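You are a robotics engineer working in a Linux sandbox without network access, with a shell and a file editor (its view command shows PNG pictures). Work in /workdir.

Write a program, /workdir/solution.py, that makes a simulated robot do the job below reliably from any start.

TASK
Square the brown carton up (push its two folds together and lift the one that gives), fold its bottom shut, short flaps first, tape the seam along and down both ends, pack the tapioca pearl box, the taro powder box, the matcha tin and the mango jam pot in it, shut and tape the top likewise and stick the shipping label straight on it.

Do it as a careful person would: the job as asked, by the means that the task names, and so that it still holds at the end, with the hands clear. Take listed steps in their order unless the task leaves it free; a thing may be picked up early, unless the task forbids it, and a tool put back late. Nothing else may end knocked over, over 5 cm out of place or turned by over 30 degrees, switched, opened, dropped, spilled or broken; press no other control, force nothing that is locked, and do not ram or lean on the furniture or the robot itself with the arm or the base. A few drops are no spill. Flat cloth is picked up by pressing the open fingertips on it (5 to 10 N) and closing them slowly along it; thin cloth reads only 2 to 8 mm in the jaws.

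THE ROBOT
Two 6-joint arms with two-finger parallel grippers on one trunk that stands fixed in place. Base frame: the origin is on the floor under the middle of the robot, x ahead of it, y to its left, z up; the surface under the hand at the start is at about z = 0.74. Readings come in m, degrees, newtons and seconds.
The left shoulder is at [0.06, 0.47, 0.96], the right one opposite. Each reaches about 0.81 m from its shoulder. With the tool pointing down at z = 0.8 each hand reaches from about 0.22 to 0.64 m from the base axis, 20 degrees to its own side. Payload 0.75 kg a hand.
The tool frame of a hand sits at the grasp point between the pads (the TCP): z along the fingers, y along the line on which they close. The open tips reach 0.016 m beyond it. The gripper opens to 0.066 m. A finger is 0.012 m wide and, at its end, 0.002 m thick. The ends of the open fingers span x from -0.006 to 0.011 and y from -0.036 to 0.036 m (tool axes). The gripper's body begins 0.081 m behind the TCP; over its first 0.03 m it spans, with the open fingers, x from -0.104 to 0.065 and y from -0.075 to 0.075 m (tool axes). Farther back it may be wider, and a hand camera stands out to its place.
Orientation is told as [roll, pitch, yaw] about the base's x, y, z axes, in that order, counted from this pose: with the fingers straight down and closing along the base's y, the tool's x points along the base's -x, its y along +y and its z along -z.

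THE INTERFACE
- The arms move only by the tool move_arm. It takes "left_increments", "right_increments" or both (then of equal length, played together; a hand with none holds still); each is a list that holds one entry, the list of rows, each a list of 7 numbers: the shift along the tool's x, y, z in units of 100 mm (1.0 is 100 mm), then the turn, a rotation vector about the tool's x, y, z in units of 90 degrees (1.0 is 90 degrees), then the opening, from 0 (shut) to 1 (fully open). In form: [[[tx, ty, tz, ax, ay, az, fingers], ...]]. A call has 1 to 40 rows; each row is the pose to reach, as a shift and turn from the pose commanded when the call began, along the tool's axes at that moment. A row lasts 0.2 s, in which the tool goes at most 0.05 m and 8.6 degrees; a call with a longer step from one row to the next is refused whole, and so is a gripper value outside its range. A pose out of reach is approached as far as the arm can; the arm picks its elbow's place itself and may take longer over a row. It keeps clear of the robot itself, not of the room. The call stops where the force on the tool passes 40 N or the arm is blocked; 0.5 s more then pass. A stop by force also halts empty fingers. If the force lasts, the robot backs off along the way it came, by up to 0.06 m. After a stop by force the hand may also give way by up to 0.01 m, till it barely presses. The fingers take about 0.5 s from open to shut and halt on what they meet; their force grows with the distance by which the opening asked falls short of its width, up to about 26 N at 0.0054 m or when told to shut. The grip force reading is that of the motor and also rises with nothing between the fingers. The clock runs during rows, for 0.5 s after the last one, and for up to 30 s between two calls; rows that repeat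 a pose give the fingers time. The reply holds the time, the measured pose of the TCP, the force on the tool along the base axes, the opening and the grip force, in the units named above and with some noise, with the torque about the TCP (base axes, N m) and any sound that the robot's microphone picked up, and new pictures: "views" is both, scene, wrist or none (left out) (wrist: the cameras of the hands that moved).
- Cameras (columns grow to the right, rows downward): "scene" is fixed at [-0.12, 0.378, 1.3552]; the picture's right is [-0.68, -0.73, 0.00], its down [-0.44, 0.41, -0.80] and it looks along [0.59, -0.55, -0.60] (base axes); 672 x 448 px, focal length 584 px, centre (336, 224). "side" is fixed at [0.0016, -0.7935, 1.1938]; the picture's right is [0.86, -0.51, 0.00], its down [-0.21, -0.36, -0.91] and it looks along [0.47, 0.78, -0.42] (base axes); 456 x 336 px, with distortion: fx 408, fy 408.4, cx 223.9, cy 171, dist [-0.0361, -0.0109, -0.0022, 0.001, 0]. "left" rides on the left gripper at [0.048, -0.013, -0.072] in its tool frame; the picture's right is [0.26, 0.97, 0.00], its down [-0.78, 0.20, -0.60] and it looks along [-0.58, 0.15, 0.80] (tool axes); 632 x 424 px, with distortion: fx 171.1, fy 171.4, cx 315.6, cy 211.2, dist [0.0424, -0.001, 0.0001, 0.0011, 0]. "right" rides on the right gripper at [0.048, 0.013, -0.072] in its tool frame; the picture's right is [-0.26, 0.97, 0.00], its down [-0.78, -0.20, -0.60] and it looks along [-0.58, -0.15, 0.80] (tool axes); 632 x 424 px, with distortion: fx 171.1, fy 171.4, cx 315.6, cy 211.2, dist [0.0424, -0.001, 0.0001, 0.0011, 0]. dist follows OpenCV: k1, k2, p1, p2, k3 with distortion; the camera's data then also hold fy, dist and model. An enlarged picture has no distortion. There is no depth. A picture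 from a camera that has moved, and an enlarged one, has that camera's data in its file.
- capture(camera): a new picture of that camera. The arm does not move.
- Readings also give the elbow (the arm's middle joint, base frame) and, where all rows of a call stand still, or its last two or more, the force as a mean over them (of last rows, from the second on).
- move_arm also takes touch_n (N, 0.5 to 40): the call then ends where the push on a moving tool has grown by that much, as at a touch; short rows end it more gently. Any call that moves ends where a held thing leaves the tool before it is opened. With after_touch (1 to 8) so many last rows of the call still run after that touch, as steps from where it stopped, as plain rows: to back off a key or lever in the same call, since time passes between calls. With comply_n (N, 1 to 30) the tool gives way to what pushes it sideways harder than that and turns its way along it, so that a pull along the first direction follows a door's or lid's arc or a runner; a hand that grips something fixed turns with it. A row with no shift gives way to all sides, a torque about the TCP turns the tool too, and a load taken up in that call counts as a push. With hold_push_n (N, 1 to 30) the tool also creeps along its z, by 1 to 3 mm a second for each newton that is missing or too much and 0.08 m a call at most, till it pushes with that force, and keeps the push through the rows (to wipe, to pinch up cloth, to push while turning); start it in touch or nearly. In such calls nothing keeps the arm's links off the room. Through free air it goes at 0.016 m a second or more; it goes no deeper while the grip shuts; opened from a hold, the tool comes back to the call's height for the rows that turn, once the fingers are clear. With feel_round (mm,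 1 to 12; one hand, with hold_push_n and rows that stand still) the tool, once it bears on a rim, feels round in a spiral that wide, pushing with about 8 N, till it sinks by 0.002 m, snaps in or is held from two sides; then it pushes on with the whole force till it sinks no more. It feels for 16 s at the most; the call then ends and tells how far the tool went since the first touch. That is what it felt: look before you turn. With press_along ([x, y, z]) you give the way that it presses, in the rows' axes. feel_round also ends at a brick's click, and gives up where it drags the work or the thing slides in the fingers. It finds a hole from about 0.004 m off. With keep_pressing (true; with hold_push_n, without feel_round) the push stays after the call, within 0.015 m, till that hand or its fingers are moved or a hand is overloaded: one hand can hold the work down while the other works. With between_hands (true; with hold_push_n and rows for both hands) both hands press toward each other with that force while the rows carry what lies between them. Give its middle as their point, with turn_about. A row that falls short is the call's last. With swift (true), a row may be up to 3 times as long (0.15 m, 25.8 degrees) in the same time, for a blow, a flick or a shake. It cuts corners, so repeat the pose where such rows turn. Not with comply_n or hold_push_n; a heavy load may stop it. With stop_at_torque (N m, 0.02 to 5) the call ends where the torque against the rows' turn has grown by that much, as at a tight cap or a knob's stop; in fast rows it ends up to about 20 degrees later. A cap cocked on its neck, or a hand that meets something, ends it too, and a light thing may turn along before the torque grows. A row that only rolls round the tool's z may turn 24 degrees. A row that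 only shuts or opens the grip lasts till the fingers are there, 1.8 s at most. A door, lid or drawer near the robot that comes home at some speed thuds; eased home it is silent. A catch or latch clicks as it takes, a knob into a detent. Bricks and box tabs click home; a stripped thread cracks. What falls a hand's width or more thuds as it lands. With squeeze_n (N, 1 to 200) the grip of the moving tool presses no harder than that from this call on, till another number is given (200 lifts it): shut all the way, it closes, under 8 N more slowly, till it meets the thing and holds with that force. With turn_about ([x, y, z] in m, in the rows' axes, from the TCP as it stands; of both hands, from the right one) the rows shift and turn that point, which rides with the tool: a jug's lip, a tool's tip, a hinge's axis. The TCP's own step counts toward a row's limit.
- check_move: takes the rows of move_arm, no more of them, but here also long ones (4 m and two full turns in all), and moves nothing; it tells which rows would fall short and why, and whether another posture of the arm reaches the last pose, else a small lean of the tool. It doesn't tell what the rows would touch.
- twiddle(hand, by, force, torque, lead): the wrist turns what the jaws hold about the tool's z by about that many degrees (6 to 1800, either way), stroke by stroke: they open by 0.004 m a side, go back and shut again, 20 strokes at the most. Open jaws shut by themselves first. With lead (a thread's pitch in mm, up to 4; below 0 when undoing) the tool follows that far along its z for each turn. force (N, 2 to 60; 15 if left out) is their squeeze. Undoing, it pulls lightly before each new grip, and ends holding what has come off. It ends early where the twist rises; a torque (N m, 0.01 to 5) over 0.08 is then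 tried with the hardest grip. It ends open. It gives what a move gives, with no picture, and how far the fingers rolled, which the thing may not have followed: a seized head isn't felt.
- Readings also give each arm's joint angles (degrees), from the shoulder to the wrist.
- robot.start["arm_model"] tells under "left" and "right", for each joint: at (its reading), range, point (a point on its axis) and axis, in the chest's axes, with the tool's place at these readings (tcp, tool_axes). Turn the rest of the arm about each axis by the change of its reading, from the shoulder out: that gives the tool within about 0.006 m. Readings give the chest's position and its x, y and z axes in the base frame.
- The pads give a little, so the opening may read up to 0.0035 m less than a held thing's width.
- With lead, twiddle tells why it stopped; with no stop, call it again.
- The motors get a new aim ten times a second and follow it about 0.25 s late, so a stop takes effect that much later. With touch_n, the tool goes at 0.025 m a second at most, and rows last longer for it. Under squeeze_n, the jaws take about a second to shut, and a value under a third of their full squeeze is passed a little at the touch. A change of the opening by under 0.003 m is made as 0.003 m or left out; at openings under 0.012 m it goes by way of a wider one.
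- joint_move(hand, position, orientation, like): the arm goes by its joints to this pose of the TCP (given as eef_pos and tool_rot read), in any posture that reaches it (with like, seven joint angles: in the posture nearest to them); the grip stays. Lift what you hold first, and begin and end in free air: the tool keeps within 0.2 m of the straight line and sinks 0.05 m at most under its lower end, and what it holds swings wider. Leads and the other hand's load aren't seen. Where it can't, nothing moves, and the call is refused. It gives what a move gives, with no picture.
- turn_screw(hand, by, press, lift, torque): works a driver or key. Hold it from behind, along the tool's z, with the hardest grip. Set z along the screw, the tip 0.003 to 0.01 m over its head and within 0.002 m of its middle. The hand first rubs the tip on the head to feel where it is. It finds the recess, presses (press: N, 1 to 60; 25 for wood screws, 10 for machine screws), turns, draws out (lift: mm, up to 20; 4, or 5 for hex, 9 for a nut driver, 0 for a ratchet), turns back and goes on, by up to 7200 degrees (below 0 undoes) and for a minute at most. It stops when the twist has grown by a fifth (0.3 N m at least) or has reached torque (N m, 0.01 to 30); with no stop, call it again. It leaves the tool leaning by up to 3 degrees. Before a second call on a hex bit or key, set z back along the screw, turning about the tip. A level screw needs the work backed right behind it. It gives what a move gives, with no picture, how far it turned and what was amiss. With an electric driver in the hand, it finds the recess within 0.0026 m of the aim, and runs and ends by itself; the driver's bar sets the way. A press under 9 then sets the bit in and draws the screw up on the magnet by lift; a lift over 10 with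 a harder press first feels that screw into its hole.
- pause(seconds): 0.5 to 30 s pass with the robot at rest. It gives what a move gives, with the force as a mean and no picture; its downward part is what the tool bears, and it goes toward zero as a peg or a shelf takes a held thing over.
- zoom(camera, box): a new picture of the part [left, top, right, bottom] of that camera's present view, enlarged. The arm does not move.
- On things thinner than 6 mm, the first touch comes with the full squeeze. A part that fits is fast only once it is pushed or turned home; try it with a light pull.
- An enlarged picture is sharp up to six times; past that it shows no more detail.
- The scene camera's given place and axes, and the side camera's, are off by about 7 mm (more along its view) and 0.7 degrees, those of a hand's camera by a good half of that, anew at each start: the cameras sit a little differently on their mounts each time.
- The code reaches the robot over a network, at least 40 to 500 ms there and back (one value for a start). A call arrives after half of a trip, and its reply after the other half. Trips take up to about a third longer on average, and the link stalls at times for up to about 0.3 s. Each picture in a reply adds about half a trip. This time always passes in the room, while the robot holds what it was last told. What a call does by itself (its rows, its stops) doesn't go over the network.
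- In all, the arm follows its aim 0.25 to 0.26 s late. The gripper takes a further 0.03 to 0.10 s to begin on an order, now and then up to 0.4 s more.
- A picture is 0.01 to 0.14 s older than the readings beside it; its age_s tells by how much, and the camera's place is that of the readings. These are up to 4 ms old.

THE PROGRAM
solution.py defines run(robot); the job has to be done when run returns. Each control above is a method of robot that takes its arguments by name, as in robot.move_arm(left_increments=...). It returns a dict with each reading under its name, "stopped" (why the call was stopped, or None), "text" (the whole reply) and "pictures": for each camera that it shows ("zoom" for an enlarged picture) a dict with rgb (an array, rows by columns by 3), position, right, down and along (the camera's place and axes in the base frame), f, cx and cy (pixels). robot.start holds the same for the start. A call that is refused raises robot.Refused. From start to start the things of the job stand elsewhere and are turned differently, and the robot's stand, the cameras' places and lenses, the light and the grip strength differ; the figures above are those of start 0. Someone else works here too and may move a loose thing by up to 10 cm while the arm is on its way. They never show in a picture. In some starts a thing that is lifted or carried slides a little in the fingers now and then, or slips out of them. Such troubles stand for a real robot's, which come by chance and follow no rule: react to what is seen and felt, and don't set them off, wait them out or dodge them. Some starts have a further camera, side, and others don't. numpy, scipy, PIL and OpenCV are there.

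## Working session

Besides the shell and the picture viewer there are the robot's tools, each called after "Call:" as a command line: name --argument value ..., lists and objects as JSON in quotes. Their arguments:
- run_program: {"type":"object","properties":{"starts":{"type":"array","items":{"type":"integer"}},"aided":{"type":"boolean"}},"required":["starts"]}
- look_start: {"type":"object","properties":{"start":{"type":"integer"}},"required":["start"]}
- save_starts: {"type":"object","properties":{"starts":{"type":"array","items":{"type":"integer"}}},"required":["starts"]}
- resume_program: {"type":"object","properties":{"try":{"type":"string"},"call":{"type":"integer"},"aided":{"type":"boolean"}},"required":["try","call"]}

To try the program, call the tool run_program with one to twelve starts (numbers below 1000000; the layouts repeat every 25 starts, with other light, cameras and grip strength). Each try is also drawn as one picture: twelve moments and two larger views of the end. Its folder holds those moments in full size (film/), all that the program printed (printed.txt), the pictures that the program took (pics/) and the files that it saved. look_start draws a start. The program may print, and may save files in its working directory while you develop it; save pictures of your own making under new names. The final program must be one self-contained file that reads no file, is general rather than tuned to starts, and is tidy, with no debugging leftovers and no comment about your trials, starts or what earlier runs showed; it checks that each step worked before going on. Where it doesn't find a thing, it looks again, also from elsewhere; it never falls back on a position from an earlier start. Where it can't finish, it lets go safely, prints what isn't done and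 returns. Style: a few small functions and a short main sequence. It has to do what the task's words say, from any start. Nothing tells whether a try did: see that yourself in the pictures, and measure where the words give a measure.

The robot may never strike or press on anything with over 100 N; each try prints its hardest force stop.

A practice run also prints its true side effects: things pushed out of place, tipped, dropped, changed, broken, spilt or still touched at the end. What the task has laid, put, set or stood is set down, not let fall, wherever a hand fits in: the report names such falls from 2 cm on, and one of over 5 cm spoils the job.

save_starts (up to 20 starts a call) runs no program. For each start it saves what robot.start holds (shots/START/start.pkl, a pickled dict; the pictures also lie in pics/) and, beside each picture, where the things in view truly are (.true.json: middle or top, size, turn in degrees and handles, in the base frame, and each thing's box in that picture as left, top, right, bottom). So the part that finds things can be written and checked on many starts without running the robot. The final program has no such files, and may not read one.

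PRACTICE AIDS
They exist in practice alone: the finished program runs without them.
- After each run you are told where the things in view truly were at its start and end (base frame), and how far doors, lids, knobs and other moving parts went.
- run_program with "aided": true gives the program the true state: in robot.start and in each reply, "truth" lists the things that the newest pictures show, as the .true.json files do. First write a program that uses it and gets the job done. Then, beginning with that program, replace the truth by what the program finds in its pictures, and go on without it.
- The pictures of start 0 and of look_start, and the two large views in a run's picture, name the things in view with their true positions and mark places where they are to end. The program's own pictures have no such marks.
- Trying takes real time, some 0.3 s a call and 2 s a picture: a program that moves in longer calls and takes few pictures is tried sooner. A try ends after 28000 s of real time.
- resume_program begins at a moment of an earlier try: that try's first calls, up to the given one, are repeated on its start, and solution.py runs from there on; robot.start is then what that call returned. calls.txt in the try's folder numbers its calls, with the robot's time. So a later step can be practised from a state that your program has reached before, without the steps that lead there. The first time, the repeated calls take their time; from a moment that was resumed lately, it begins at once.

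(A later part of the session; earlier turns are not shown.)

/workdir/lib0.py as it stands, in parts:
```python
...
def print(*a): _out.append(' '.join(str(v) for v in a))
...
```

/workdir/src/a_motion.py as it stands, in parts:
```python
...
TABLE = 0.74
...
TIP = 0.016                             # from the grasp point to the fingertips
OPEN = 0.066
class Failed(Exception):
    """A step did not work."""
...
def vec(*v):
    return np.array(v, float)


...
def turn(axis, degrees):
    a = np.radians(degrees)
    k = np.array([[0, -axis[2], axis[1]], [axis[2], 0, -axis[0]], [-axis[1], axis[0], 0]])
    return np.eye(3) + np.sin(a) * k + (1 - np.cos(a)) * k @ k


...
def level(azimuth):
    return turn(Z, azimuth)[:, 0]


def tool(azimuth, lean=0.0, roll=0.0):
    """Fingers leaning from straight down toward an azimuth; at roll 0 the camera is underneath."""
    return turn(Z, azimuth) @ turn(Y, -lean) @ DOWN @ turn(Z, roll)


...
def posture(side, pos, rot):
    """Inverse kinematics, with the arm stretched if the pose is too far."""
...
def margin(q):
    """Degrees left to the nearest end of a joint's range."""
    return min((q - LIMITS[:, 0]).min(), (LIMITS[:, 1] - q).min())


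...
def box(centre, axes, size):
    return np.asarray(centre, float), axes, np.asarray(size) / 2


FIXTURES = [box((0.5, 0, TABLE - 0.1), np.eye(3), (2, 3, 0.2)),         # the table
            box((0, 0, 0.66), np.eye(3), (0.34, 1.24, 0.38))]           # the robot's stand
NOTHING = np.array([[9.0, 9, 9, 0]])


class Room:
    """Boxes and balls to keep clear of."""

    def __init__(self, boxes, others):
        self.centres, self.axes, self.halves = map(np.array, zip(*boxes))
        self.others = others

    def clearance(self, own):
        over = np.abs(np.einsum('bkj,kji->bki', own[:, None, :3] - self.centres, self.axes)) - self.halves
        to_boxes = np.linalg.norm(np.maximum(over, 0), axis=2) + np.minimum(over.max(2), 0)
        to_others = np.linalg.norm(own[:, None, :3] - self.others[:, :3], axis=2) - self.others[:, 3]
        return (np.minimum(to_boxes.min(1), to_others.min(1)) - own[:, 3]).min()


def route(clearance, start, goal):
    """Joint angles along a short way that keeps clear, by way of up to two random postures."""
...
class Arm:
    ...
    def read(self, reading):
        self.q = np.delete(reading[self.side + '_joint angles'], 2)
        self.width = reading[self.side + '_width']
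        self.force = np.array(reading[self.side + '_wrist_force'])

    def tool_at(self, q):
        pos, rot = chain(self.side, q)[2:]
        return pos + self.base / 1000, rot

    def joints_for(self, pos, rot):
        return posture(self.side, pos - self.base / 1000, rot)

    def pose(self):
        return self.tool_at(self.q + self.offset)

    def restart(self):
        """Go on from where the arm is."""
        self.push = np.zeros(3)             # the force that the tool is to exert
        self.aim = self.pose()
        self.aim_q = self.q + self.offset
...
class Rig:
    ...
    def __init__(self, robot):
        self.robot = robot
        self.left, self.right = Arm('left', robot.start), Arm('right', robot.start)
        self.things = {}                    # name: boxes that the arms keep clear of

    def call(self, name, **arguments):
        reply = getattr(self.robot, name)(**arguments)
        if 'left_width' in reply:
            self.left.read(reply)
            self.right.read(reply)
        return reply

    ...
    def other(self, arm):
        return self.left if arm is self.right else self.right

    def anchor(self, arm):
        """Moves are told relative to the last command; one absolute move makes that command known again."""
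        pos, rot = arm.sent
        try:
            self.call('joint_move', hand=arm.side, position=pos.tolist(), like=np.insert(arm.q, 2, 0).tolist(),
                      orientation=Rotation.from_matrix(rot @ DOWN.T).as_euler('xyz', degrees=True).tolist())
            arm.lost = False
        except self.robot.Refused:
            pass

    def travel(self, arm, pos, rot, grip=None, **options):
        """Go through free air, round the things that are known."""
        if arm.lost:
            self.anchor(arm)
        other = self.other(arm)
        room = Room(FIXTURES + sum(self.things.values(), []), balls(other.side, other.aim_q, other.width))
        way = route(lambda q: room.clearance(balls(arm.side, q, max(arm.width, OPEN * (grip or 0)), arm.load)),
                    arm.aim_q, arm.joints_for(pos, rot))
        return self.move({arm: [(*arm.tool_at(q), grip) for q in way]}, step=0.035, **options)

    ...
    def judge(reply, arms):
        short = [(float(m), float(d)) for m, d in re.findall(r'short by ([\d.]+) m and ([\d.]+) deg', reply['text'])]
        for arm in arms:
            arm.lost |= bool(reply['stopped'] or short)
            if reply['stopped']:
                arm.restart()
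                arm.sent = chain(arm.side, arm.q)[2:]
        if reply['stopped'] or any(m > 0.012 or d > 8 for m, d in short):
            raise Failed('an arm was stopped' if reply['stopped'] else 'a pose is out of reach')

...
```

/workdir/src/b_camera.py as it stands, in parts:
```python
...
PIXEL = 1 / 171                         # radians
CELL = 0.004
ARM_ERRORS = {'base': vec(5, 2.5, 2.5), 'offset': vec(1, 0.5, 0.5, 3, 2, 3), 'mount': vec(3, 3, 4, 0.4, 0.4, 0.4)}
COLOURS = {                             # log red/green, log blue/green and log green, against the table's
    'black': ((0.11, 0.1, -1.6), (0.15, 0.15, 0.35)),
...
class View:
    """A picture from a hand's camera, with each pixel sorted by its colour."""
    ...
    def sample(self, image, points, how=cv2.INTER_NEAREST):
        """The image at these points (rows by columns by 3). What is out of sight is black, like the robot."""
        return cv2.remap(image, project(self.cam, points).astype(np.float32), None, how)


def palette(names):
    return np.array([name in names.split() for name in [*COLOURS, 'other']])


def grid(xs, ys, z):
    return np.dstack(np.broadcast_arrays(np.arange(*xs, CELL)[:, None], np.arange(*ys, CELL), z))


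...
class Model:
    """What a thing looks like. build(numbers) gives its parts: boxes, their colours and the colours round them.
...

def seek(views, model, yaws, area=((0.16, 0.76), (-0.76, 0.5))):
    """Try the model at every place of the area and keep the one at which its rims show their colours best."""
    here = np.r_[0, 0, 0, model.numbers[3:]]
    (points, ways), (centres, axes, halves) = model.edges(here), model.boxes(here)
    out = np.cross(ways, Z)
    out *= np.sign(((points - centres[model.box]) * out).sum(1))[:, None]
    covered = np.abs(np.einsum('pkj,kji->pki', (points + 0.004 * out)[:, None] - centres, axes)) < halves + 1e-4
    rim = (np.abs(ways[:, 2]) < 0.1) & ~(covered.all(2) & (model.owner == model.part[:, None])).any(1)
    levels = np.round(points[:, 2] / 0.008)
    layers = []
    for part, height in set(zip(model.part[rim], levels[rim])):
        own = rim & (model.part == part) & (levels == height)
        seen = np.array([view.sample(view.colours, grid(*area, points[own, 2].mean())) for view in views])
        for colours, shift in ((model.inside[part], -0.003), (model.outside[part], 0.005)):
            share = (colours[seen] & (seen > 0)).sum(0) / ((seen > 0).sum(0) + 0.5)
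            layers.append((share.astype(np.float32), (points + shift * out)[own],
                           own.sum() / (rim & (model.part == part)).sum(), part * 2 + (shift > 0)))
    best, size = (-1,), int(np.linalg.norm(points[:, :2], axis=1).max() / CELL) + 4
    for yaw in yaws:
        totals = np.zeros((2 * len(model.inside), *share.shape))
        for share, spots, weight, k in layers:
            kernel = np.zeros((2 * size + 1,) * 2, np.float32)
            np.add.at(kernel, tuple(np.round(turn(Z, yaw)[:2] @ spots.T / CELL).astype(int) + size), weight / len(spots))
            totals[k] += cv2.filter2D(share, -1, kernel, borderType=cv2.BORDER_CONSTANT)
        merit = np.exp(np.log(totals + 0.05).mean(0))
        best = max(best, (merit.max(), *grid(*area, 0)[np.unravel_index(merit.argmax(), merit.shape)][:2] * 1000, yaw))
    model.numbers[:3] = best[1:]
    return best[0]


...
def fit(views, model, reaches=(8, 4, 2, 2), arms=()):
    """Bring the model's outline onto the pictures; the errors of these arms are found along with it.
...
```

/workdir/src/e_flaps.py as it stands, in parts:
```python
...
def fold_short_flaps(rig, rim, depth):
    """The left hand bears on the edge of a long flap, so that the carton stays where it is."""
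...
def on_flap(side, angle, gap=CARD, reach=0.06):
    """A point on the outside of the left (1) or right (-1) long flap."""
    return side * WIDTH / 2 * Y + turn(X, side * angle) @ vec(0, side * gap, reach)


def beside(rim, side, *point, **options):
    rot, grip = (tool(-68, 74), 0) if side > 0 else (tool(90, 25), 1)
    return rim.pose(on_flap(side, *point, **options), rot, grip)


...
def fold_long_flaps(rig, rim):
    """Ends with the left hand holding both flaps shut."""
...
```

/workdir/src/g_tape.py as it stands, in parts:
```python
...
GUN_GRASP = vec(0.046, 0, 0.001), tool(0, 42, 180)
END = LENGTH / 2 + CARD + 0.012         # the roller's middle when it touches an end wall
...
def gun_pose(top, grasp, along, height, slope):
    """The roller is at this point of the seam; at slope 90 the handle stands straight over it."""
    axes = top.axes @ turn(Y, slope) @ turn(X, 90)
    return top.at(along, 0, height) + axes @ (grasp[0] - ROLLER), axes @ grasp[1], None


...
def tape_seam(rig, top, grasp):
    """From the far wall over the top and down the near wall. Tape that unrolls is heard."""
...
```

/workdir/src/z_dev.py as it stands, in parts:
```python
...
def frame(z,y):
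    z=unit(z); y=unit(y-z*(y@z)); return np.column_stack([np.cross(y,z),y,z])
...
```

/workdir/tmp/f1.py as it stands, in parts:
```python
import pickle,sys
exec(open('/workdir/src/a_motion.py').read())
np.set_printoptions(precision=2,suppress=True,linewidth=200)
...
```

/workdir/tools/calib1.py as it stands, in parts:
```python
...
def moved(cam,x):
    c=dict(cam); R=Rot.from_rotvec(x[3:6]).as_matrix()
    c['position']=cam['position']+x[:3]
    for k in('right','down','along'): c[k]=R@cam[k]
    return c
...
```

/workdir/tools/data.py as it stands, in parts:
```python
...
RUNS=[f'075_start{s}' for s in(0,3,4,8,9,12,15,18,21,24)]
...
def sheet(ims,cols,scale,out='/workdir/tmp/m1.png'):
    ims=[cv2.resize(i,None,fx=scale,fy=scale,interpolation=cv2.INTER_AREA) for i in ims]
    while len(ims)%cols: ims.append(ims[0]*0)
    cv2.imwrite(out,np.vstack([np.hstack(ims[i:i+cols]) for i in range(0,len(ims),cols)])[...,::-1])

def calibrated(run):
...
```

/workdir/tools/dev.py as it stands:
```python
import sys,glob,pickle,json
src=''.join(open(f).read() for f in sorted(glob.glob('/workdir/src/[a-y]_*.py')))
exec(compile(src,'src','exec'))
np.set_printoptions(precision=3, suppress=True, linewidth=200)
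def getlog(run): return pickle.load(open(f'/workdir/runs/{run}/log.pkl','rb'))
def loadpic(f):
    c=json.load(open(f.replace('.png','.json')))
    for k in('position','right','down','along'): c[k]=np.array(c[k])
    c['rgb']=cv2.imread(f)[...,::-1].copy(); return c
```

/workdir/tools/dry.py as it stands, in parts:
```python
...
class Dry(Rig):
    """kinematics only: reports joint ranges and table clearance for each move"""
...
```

```bash
cd /workdir && mkdir -p old && cp -r src old/src_v1 && cat > src/c_model.py <<'EOF'


# ---------------------------------------------------------------- the things

LENGTH, WIDTH, HEIGHT, FLAP, CARD = 0.24, 0.17, 0.1, 0.0865, 0.0035
GOODS = {'tapioca pearl box': (0.095, 0.052, 0.04), 'taro powder box': (0.085, 0.05, 0.036),
         'matcha tin': (0.054, 0.054, 0.041), 'mango jam pot': (0.054, 0.054, 0.041)}
STRAIGHT, SHORT_FOLDED, SHUT = (0, 0, 0, 0), (82, 0, 82, 0), (90, 90, 90, 90)     # far, left, near, right flap
STANCES = {                             # the carton's axes, the height of its middle, and its lower flaps
    'lying': (np.column_stack([-Y, Z, -X]), CARD, STRAIGHT),
    'on its flaps': (np.eye(3), 0.137, STRAIGHT),
    'on its end': (turn(Y, -90), 0.1235, SHUT),
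    'upright': (np.eye(3), 0.054, SHUT),
}


class Place:
    """A level frame. Poses in it are given by the fingertips."""

    def __init__(self, centre, yaw):
        self.centre, self.yaw, self.axes = np.array(centre, float), yaw, turn(Z, yaw)

    def at(self, *point):
        return self.centre + self.axes @ point

    def shifted(self, *point):
        return Place(self.at(*point), self.yaw)

    def toward(self, other, share):
        return Place(self.centre + (other.centre - self.centre) * share, self.yaw + (other.yaw - self.yaw) * share)

    def near(self, other, metres, degrees):
        return np.linalg.norm(self.centre - other.centre) < metres and abs(self.yaw - other.yaw) < degrees

    def pose(self, tips, rot, grip=None):
        return self.at(*(tips - TIP * rot[:, 2])), self.axes @ rot, grip

    def numbers(self):
        return np.r_[self.centre[:2] * 1000, self.yaw]


def spot(numbers):
    """The place on the table that a model's first three numbers tell."""
    return Place((numbers[0] / 1000, numbers[1] / 1000, TABLE), numbers[2])


def placed(boxes, origin, axes):
    return [(origin + axes @ centre, axes @ own, half) for centre, own, half in boxes]


def carton_boxes(stance, place, angle, top, bottom):
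    """Walls and flaps. The place of a lying carton is the middle of the long wall on which it lies."""
    boxes, short = [], level(angle)
    walls = [(X * LENGTH, short, WIDTH), (short * WIDTH, -X, LENGTH),
             (-X * LENGTH, -short, WIDTH), (-short * WIDTH, X, LENGTH)]
    for k, (across, along, length) in enumerate(walls):
        out = vec(along[1], -along[0], 0)
        middle, hinge = (across + CARD * out) / 2, HEIGHT / 2 + (0.0005 if k % 2 else -0.003)
        boxes.append(box(middle, np.column_stack([along, out, Z]), (length, CARD, 2 * hinge)))
        for side, bend in ((1, top[k]), (-1, bottom[k])):
            axes = turn(along, -side * bend) @ np.column_stack([along, out, side * Z])
            boxes.append(box(middle + side * hinge * Z + axes[:, 2] * FLAP / 2, axes, (length - 0.004, CARD, FLAP)))
    axes, height, _ = STANCES[stance]
    middle = height * Z + (stance == 'lying') * axes @ short * WIDTH / 2
    return placed(boxes, place.at(*middle), place.axes @ axes)


def carton_model(stance, place, angle=90, top=STRAIGHT):
    """Its numbers are the place, the angle of the corners and the bends of the upper and lower flaps."""
    def build(n):
        return [(carton_boxes(stance, spot(n), n[3], n[4:8], n[8:]), 'card', 'table white cream slate purple green')]
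    return Model(build, (*place.numbers(), angle, *top, *STANCES[stance][2]), (20, 20, 10, 10, *[5] * 4, *[2] * 4))


def flat_model(place):
    return Model(lambda n: [(carton_boxes('lying', spot(n), 2, STRAIGHT, STRAIGHT), 'card', 'table')],
                 place.numbers(), (50, 50, 20))


def disc(centre, radius, thickness, count=8):
    size = 2 * radius * 0.995, 2 * radius * np.tan(np.pi / count / 2), thickness
    return [box(centre, turn(Z, a), size) for a in np.arange(count) * 180 / count]


def block(size, colours, middle=(0, 0)):
    return [box((*middle, size[2] / 2), np.eye(3), size)], colours, 'table card'


def pot(colour):
    return [(disc((0, 0, 0.035), 0.027, 0.012), colour, 'table card white cream'),
            (disc((0, 0, 0.0408), 0.0205, 0.0004), 'white cream', colour)]


LOOKS = {                               # each thing's parts, and the yaws at which to seek it
    'tapioca pearl box': ([block(GOODS['tapioca pearl box'], 'cream white')], range(0, 180, 6)),
    'taro powder box': ([block(GOODS['taro powder box'], 'purple')], range(0, 180, 6)),
    'matcha tin': (pot('green'), [0]),
    'mango jam pot': (pot('orange'), [0]),
    'label': ([([box((0, 0, 0.075), np.eye(3), (0.114, 0.076, 0.0004))], 'white cream', 'slate black table'),
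               block((0.118, 0.12, 0.074), 'slate', (0.026, 0))], range(-60, 61, 6)),
    'tape gun': ([([box((0, 0, 0.029), np.eye(3), (0.127, 0.0195, 0.0325))], 'red', 'table card white'),
                  (disc((0.1245, 0.0265, 0.029), 0.0528, 0.053, 12), 'orange', 'table card white'),
                  (disc((0.1245, 0.0265, 0.055), 0.0377, 0.0004, 12), 'red', 'orange')], range(-180, 180, 4)),
}


def thing_model(name, place):
    def build(numbers):
        at = spot(numbers)
        return [(placed(boxes, at.centre + (place.centre[2] - TABLE) * Z, at.axes), *colours)
                for boxes, *colours in LOOKS[name][0]]
    return Model(build, place.numbers(), (20, 20, 20), 0.008)


def solid(name, place):
    """The boxes that a thing fills."""
    if name == 'tape gun':
        boxes = [*LOOKS[name][0][0][0], *disc((0.1245, 0.0265, 0.029), 0.053, 0.058, 4),
                 box((0.195, -0.018, 0.029), np.eye(3), (0.095, 0.06, 0.058))]
    elif name in GOODS and GOODS[name][0] == GOODS[name][1]:
        boxes = disc((0, 0, 0.0205), 0.027, 0.041, 4)
    else:
        boxes = [b for part in LOOKS[name][0] for b in part[0]]
    return placed(boxes, place.centre, place.axes)
EOF
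cat > tmp/t1.py <<'EOF'
exec(open('/workdir/tools/data.py').read())
ims=[]
for run in RUNS:
    arms,V,T=calibrated(run); G=grid((.16,.8),(-.8,.5),TABLE)
    seen=np.array([v.sample(v.colours,G) for v in V[:12]])
    share=(seen==1).sum(0)/((seen>0).sum(0)+.5)
    im=np.dstack([share,(seen==1).sum(0)>1,share>.3])[::-1,::-1]
    ims.append((im*255).astype(np.uint8))
sheet(ims,4,1)
EOF
time python3 tmp/t1.py
```

```text
real	0m10.708s
user	0m10.052s
sys	0m0.564s
```

View /workdir/tmp/m1.png

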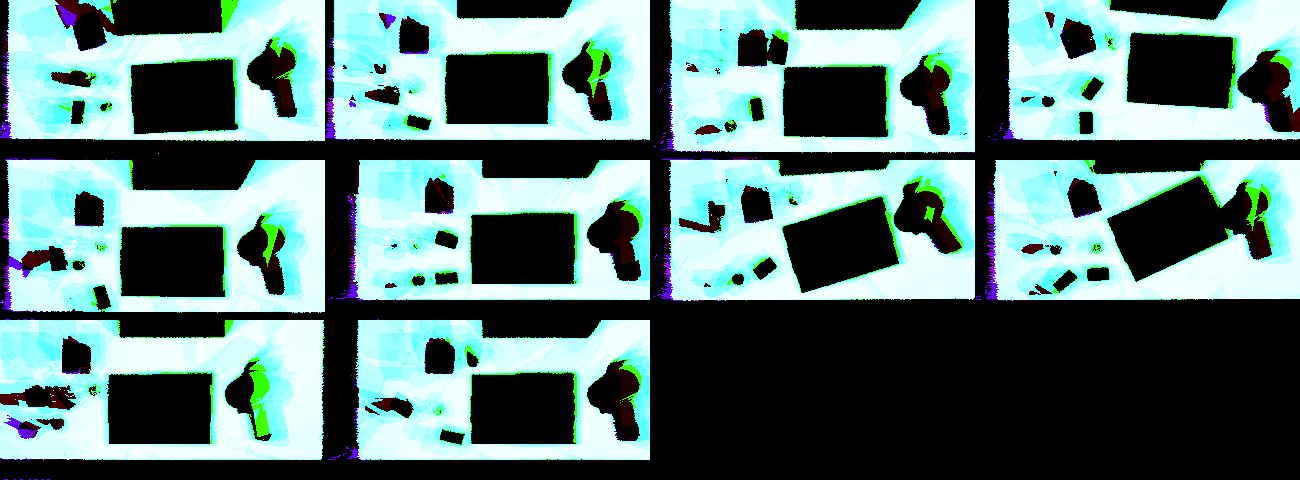

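```bash
cd /workdir && python3 - <<'EOF'
import re
s=open('src/a_motion.py').read()
s=s.replace("""FIXTURES = [box((0.5, 0, TABLE - 0.1), np.eye(3), (2, 3, 0.2)),         # the table
            box((0, 0, 0.66), np.eye(3), (0.34, 1.24, 0.38))]           # the robot's stand
""","""FIXTURES = [box((0.5, 0, TABLE - 0.1), np.eye(3), (2, 3, 0.2)),         # the table
            box((0, 0, 0.66), np.eye(3), (0.34, 1.24, 0.38)),           # the robot's stand
            box((0.9, -0.2, 0.88), np.eye(3), (0.4, 0.7, 0.28))]        # the back of the table, with the leaflet
""")
s=s.replace("""        self.things = {}                    # name: boxes that the arms keep clear of
""","""        self.arms = self.left, self.right
        self.places = {}                    # name: where it was seen last
        self.things = {}                    # name: boxes that the arms keep clear of
        self.spare = None                   # a map of the room that there is on the table
""")
s=s.replace("""    def anchor(self, arm):""","""    def boxes(self, *without):
        return [b for name, boxes in self.things.items() if name not in without for b in boxes]

    def anchor(self, arm):""")
s=s.replace("""        other = self.other(arm)
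        room = Room(FIXTURES + sum(self.things.values(), []), balls(other.side, other.aim_q, other.width))
        way = route(lambda q: room.clearance(balls(arm.side, q, max(arm.width, OPEN * (grip or 0)), arm.load)),
                    arm.aim_q, arm.joints_for(pos, rot))
""","""        room = Room(FIXTURES + self.boxes(), self.other(arm).balls())
        way = route(lambda q: room.clearance(arm.balls(q, grip)), arm.aim_q, arm.joints_for(pos, rot))
""")
s=s.replace("""    def pose(self):
        return self.tool_at(self.q + self.offset)
""","""    def pose(self):
        return self.tool_at(self.q + self.offset)

    def balls(self, q=None, grip=None):
        own = balls(self.side, self.aim_q if q is None else q, max(self.width, OPEN * (grip or 0)), self.load)
        return own + np.r_[self.base / 1000, 0]
""")
s=s.replace("""    def __init__(self, boxes, others):""","""    def __init__(self, boxes, others=NOTHING):""")
s=s.replace("""        if reply['stopped'] or any(m > 0.012""","""        if reply['stopped'] or any(m > 0.012""")
open('src/a_motion.py','w').write(s)
s=open('src/b_camera.py').read()
s=s.replace("""CELL = 0.004
""","""CELL = 0.004
AREA = (0.16, 0.76), (-0.78, 0.5)       # the part of the table on which things may be
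""")
s=s.replace("def seek(views, model, yaws, area=((0.16, 0.76), (-0.76, 0.5))):","def seek(views, model, yaws):").replace("grid(*area","grid(*AREA").replace("every place of the area","every place on the table")
open('src/b_camera.py','w').write(s)
EOF
cat > src/c_search.py <<'EOF'


# ---------------------------------------------------------------- finding the things

LOOKOUTS = {                            # position, and azimuth, lean and roll; a hand waits at its first one
    'left': [((0.36, 0.24, 1.06), (-45, 15, 0)), ((0.5, 0.31, 1.04), (-90, 65, -130)),
             ((0.44, 0.01, 0.93), (-110, 20, 40)), ((0.28, -0.1, 1.0), (-10, 65, -170)),
             ((0.27, -0.09, 0.97), (-40, 50, -50)), ((0.28, -0.11, 1.02), (-120, 55, -170))],
    'right': [((0.36, -0.42, 1.06), (30, 15, 0)), ((0.33, -0.55, 1.0), (90, 60, 50)),
              ((0.32, -0.12, 0.95), (-40, 70, 120)), ((0.39, -0.23, 0.94), (-50, 45, -160)),
              ((0.29, 0.05, 0.93), (120, 5, 180)), ((0.51, -0.37, 0.95), (70, 60, -160))],
}


def park(rig, *arms):
    for arm in arms:
        pos, angles = LOOKOUTS[arm.side][0]
        rig.travel(arm, vec(*pos), tool(*angles))


def look(rig, arm):
    rig.call('pause', seconds=0.5)
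    return View(arm, rig.call('capture', camera=arm.side)['pictures'][arm.side])


def tour(rig, arms):
    """Views from those of their lookouts to which the arms can get."""
    for arm in arms:
        for pos, angles in LOOKOUTS[arm.side]:
            room = Room(FIXTURES + rig.boxes(), rig.other(arm).balls())
            if room.clearance(arm.balls(arm.joints_for(vec(*pos), tool(*angles)))) > 0.02:
                rig.travel(arm, vec(*pos), tool(*angles))
                yield look(rig, arm)
        park(rig, arm)


def spotted(views, model, yaws):
    """Fit the model where it is expected, or else wherever it is on the table."""
    expected = model.numbers
    for anywhere in (False, True):
        model.numbers = expected.copy()
        if anywhere:
            seek(views, model, yaws)
        fit(views, model, (16, 8, 4, 2, 2))
        if model.share > 0.5 and model.doubt[:2].max() < 2:
            return True
    model.numbers = expected
    return False


def find(rig, name, model, yaws, views, arms):
    """Look from elsewhere too, till the model fits."""
    views, more = list(views), tour(rig, arms)
    while not spotted(views, model, yaws):
        views.append(next(more, None))
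        if views[-1] is None:
            raise Failed(f'the {name} is not to be seen')
    rig.places[name] = spot(model.numbers)
    return rig.places[name]


def locate(rig, name, views):
    """Find one of the rigid things."""
    model = thing_model(name, rig.places.get(name, spot((0, 0, 0))))
    place = find(rig, name, model, LOOKS[name][1], views, {view.arm: None for view in views})
    rig.things[name] = solid(name, place)
    return place


def confirm(rig, arm, name):
    """A last look from close by, before the hand goes for a thing."""
    before, aim = rig.places[name], arm.aim
    if not locate(rig, name, [look(rig, arm)]).near(before, 0.015, 12) or arm.aim is not aim:
        raise Failed(f'the {name} is not where it was')
    return rig.places[name]


def find_carton(rig, model, arms):
    """Find the carton, which is expected to be like the model. Gives its place."""
    rig.things['carton'] = model.build(model.numbers)[0][0]
    park(rig, *arms)
    yaws = model.numbers[2] + np.arange(-45, 46, 3)
    place = find(rig, 'carton', model, yaws, [look(rig, arm) for arm in arms], arms)
    rig.things['carton'] = model.build(model.numbers)[0][0]
    return place


def inside(points, boxes, reach):
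    """Whether the points lie over or under any of the boxes, or within reach of that."""
    return np.any([(np.abs((points + (centre - points)[..., 2:] * Z - centre) @ axes) < half + reach).all(-1)
                   for centre, axes, half in boxes], axis=0)


def map_table(rig, views):
    """How far it is from each spot to the table's edge or to a thing that is not to be moved."""
    cells = grid(*AREA, TABLE)
    free = np.any([palette('table')[view.sample(view.colours, cells)] for view in views], axis=0)
    free = binary_opening(free, iterations=2) | inside(cells, rig.things['carton'], 0.012)
    free |= inside(cells, rig.boxes('carton', 'label'), 0.03)
    free = binary_closing(free, iterations=2) & ~inside(cells, rig.things['label'], 0)
    rig.spare = CELL * distance_transform_edt(free)


def spare(rig, points):
    return map_coordinates(rig.spare, ((np.array(points)[:, :2] - np.array(AREA)[:, 0]) / CELL).T, order=1).min()


def survey(rig):
    """Learn the arms' errors from the outline of the flat carton, then find everything."""
    rig.things = {'unknown': [box((0.5, 0, TABLE), np.eye(3), (1, 1.4, 0.17)),
                              box((0.85, -0.1, 0.9), np.eye(3), (0.44, 0.9, 0.5))]}
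    for _ in range(3):
        park(rig, *rig.arms)
        views, flat = list(tour(rig, rig.arms)), flat_model(spot((0, 0, 0)))
        seek(views, flat, range(-60, 61, 3))
        fit(views, flat, (24, 12, 6, 3, 2, 2), rig.arms)
        if np.sort(flat.shares)[1] > 0.5:
            break
    else:
        raise Failed('the flat carton is not to be seen')
    for arm in rig.arms:
        arm.aim_q, arm.aim = arm.q + arm.offset, arm.pose()
    rig.things['carton'], rig.places['carton'] = flat.build(flat.numbers)[0][0], spot(flat.numbers)
    for name in LOOKS:
        locate(rig, name, views)
    del rig.things['unknown']
    map_table(rig, views)
EOF
sed -i 's/^from scipy.ndimage import .*/from scipy.ndimage import (binary_closing, binary_opening, distance_transform_edt, gaussian_filter1d,\n                           map_coordinates, uniform_filter1d)/' src/a_motion.py
cat > tmp/w6.py <<'EOF'
exec(open('/workdir/tools/dry.py').read())
import io,contextlib
WORK=None
def seq(rig,W):
    global WORK; WORK=W; L,R=rig.left,rig.right; out={}
    def stage(n,f):
        rig.worst=[]
        try: f()
        except Failed as e: out[n]=str(e); return
        w=np.array(rig.worst); out[n]='%.0f'%w[:,0].min()
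    for H,d in((.1865,138),(.1035,128)):
        rim=W.shifted(0,0,H); park(rig,L,R)
        stage('short%d'%d,lambda:fold_short_flaps(rig,rim,d)); stage('long%d'%d,lambda:fold_long_flaps(rig,rim))
        g=(GUN_GRASP[0],turn(Y,-12)@GUN_GRASP[1]); park(rig,R)
        stage('tape%d'%d,lambda:tape_seam(rig,W.shifted(0,0,H+CARD),g)); L.push=R.push=0*Z
    return out
for x,y,yaw in((.35,-.15,-35),(.37,-.15,-35),(.39,-.15,-35),(.39,-.13,-35),(.41,-.13,-35),(.39,-.15,-30),(.39,-.15,-40)):
    print(x,y,yaw,seq(Dry(0),Place((x,y,TABLE),yaw)))
EOF
sed -i 's/self.left,self.right=Arm(.left.,s),Arm(.right.,s); /self.left,self.right=self.arms=Arm("left",s),Arm("right",s); self.places={}; /' tools/dry.py; time python3 tmp/w6.py
```

```text
0.35 -0.15 -35 {'short138': '20', 'long138': '22', 'tape138': '15', 'short128': '7', 'long128': '14', 'tape128': '16'}
0.37 -0.15 -35 {'short138': '16', 'long138': '17', 'tape138': '2', 'short128': '9', 'long128': '11', 'tape128': '12'}
0.39 -0.15 -35 {'short138': '7', 'long138': '7', 'tape138': '-9', 'short128': '4', 'long128': '6', 'tape128': '-9'}
0.39 -0.13 -35 {'short138': '15', 'long138': '16', 'tape138': '-9', 'short128': '8', 'long128': '10', 'tape128': '-9'}
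0.41 -0.13 -35 {'short138': '1', 'long138': '1', 'tape138': 'a pose is out of reach', 'short128': '2', 'long128': '5', 'tape128': '-9'}
0.39 -0.15 -30 {'short138': '18', 'long138': '20', 'tape138': 'a pose is out of reach', 'short128': '11', 'long128': '12', 'tape128': '-9'}
0.39 -0.15 -40 {'short138': 'a pose is out of reach', 'long138': '11', 'tape138': '-9', 'short128': 'a pose is out of reach', 'long128': '1', 'tape128': '9'}
real	0m11.940s
user	0m11.984s
sys	0m0.126s
```

```bash
cd /workdir && cat > tmp/w7.py <<'EOF'
exec(open('/workdir/tools/dry.py').read())
g=(GUN_GRASP[0],turn(Y,-12)@GUN_GRASP[1])
def tape(W,H,b0=135):
    top=W.shifted(0,0,H+CARD)
    P=[(END+.025,.05,100),(END+.025,-.03,b0-15),(END+.012,-.044,b0),(END-.002,-.002,b0),(END-.008,.018,b0-10),(END-.02,.012,120),(.01,.012,85),(-.125,.012,35),(.008-END,-.037,30),(-END-.04,.13,45)]
    Q=np.array([posture('right',*gun_pose(top,g,*p)[:2]) for p in P]); return Q
print(tape(Place((.35,-.15,TABLE),-35),.1865).round()); print(tape(Place((.35,-.15,TABLE),-35),.1035).round())
def M(side,poses): return min(margin(posture(side,*p[:2])) for p in poses)
for yaw in(-28,-35,-42):
    print('yaw',yaw)
    for x in(.32,.34,.36,.38):
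        o=''
        for y in(-.19,-.17,-.15,-.13,-.11):
            W=Place((x,y,TABLE),yaw); o+=' |'
            for H in(.1865,.1035):
                rim=W.shifted(0,0,H)
                l=M('left',[rim.pose(vec(0,.064,FLAP+.0065),tool(-80,85)),beside(rim,1,88),rim.pose(on_flap(1,90)-.05*X-OPEN/2*tool(-40,40)[:,1],tool(-40,40)),rim.pose(vec(0,.064,0),turn(Z,-35)@tool(-30,65))])
                o+=' %3.0f/%3.0f'%(l,min(map(margin,tape(W,H))))
        print(x,o)
EOF
python3 tmp/w7.py; cat > tmp/w8.py <<'EOF'
exec(open('/workdir/tools/dry.py').read())
rig=Dry(1); rim=Place((.35,-.15,TABLE+.1035),-35); park(rig,*rig.arms); fold_short_flaps(rig,rim,128); fold_long_flaps(rig,rim)
EOF
python3 tmp/w8.py
```

```text
[[ 10.  18.  54.  31.  86. -37.]
 [  2.  35.  53.  45.  90. -42.]
 [ -2.  48.  43.  54.  98. -38.]
 [ -1.  44.  42.  55. 100. -33.]
 [  2.  33.  50.  49.  95. -35.]
 [  5.  26.  60.  45.  89. -38.]
 [ 43.  -8.  93.   4.  59. -14.]
 [102.  21.  79. -62.  91.  34.]
 [104.  28.  82. -65.  90.  41.]
 [103.  28.  35. -59. 107.   9.]]
[[ 10.  15.  75.  33.  71. -47.]
 [  2.  36.  66.  46.  80. -53.]
 [ -2.  52.  52.  54.  91. -48.]
 [ -1.  46.  55.  54.  92. -45.]
 [  2.  33.  65.  49.  85. -47.]
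 [  5.  27.  74.  46.  79. -50.]
 [ 43.  -7. 108.   4.  43. -16.]
 [102.  26.  88. -62.  84.  46.]
 [104.  35.  87. -65.  85.  52.]
 [103.  21.  63. -55.  95.  27.]]
yaw -28
0.32  |  25/ 16  15/ 16 |  28/ 16  17/ 16 |  26/ 16  14/ 16 |  24/ 14  11/ 15 |  21/ 13   9/ 15
0.34  |  23/ -9  13/  8 |  26/ -9  16/  8 |  27/ -9  15/  8 |  24/ -9  12/  7 |  22/ -9   9/  6
0.36  |  19/ -9  11/ -9 |  23/ -9  14/ -9 |  26/ -9  16/ -9 |  25/ -9  13/ -9 |  23/ -9  11/ -9
0.38  |  15/ -9   8/ -9 |  19/ -9  12/ -9 |  23/ -9  14/ -9 |  26/ -9  14/ -9 |  24/ -9  12/ -9
yaw -35
0.32  |  18/ 19  11/ 25 |  22/ 18  15/ 25 |  25/  9  13/ 26 |  23/ -9  11/ 26 |  21/ -9   9/ 21
0.34  |  14/ 21   7/ 20 |  18/ 20  12/ 21 |  22/ 13  15/ 21 |  25/ -9  13/ 21 |  23/ -9  11/ 21
0.36  |   7/ 12   2/ 15 |  14/ 14   7/ 15 |  18/ 14  11/ 15 |  22/ -9  14/ 15 |  24/ -9  12/ 15
0.38  |  -9/ -9  -9/  6 |   6/ -9   1/  7 |  13/ -9   7/  7 |  17/ -9  10/  7 |  21/ -9  14/  7
yaw -42
0.32  |   0/  7  -1/ 24 |  12/ -9   6/ 22 |  17/ -9  10/ 20 |  21/ -9  14/  0 |  24/ -9  13/ -9
0.34  |  -9/ 11  -9/ 26 |  -0/ -9  -1/ 25 |  12/ -9   6/ 23 |  16/ -9  10/  7 |  20/ -9  13/ -9
0.36  |  -9/ 14  -9/ 25 |  -9/ -9  -9/ 25 |  -6/ -9  -2/ 25 |  11/ -9   5/ 10 |  15/ -9   9/ -9
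0.38  |  -9/ 16 -14/ 20 |  -9/ -9  -9/ 21 |  -9/ -9  -9/ 21 |  -9/ -9  -4/ 13 |   9/ -9   3/ -9
fold_short_flap:951 r margin 22 table 90 other -0 step 7 [ 34   9 113 -11  27 -61] [ 66  25 116  78  60  19]
fold_short_flap:956 r margin 7 table 69 other -9 step 2 [ 53  13 117   2  12  -6] [ 54  19 119   4  21  -2]
fold_short_flap:959 r margin 7 table 69 other 43 step 3 [ 53  11 117   1  12  -6] [ 54  19 119   4  23  -2]
fold_short_flap:951 r margin 19 table 106 other -10 step 9 [ 29  12 105 -93  24 -41] [ 59  22 119  22  50  63]
fold_short_flap:956 r margin 12 table 102 other 1 step 3 [ 39  14 114  18  17 -42] [ 40  21 116  28  24 -30]
fold_short_flap:959 r margin 12 table 102 other 48 step 5 [ 39  13 113  18  17 -42] [ 40  21 116  28  26 -30]
push_long_flap:992 l margin 22 table 116 other 10 step 1 [  42   48   72   90   56 -117] [  44   48   73   91   57 -117]
push_long_flap:992 r margin 42 table 119 other 10 step 0 [ 47  21 106   1  47  -8] [ 47  21 106   1  47  -8]
push_long_flap:992 l margin 20 table 107 other 10 step 1 [  44   48   71   91   54 -117] [  46   50   72   93   56 -117]
push_long_flap:992 r margin 42 table 119 other 10 step 0 [ 47  21 106   1  47  -8] [ 47  21 106   1  47  -8]
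push_long_flap:992 l margin 18 table 92 other 13 step 1 [  46   50   70   93   53 -119] [  48   52   71   94   54 -117]
push_long_flap:992 r margin 42 table 119 other 13 step 0 [ 47  21 106   1  47  -8] [ 47  21 106   1  47  -8]
push_long_flap:992 l margin 15 table 72 other -1 step 1 [  48   52   69   94   52 -120] [  48   55   70   96   53 -119]
push_long_flap:992 r margin 42 table 119 other -1 step 0 [ 47  21 106   1  47  -8] [ 47  21 106   1  47  -8]
push_long_flap:992 l margin 14 table 64 other -4 step 1 [  48   55   68   96   52 -121] [  49   56   69   96   52 -120]
push_long_flap:992 r margin 42 table 119 other -4 step 0 [ 47  21 106   1  47  -8] [ 47  21 106   1  47  -8]
fold_long_flaps:1014 r margin 42 table 119 other -4 step 0 [ 47  21 106   1  47  -8] [ 47  21 106   1  47  -8]
fold_long_flaps:1022 l margin 14 table 47 other 44 step 21 [  39   29   72   18   24 -126] [ 62  56  89  95  60 -26]
```

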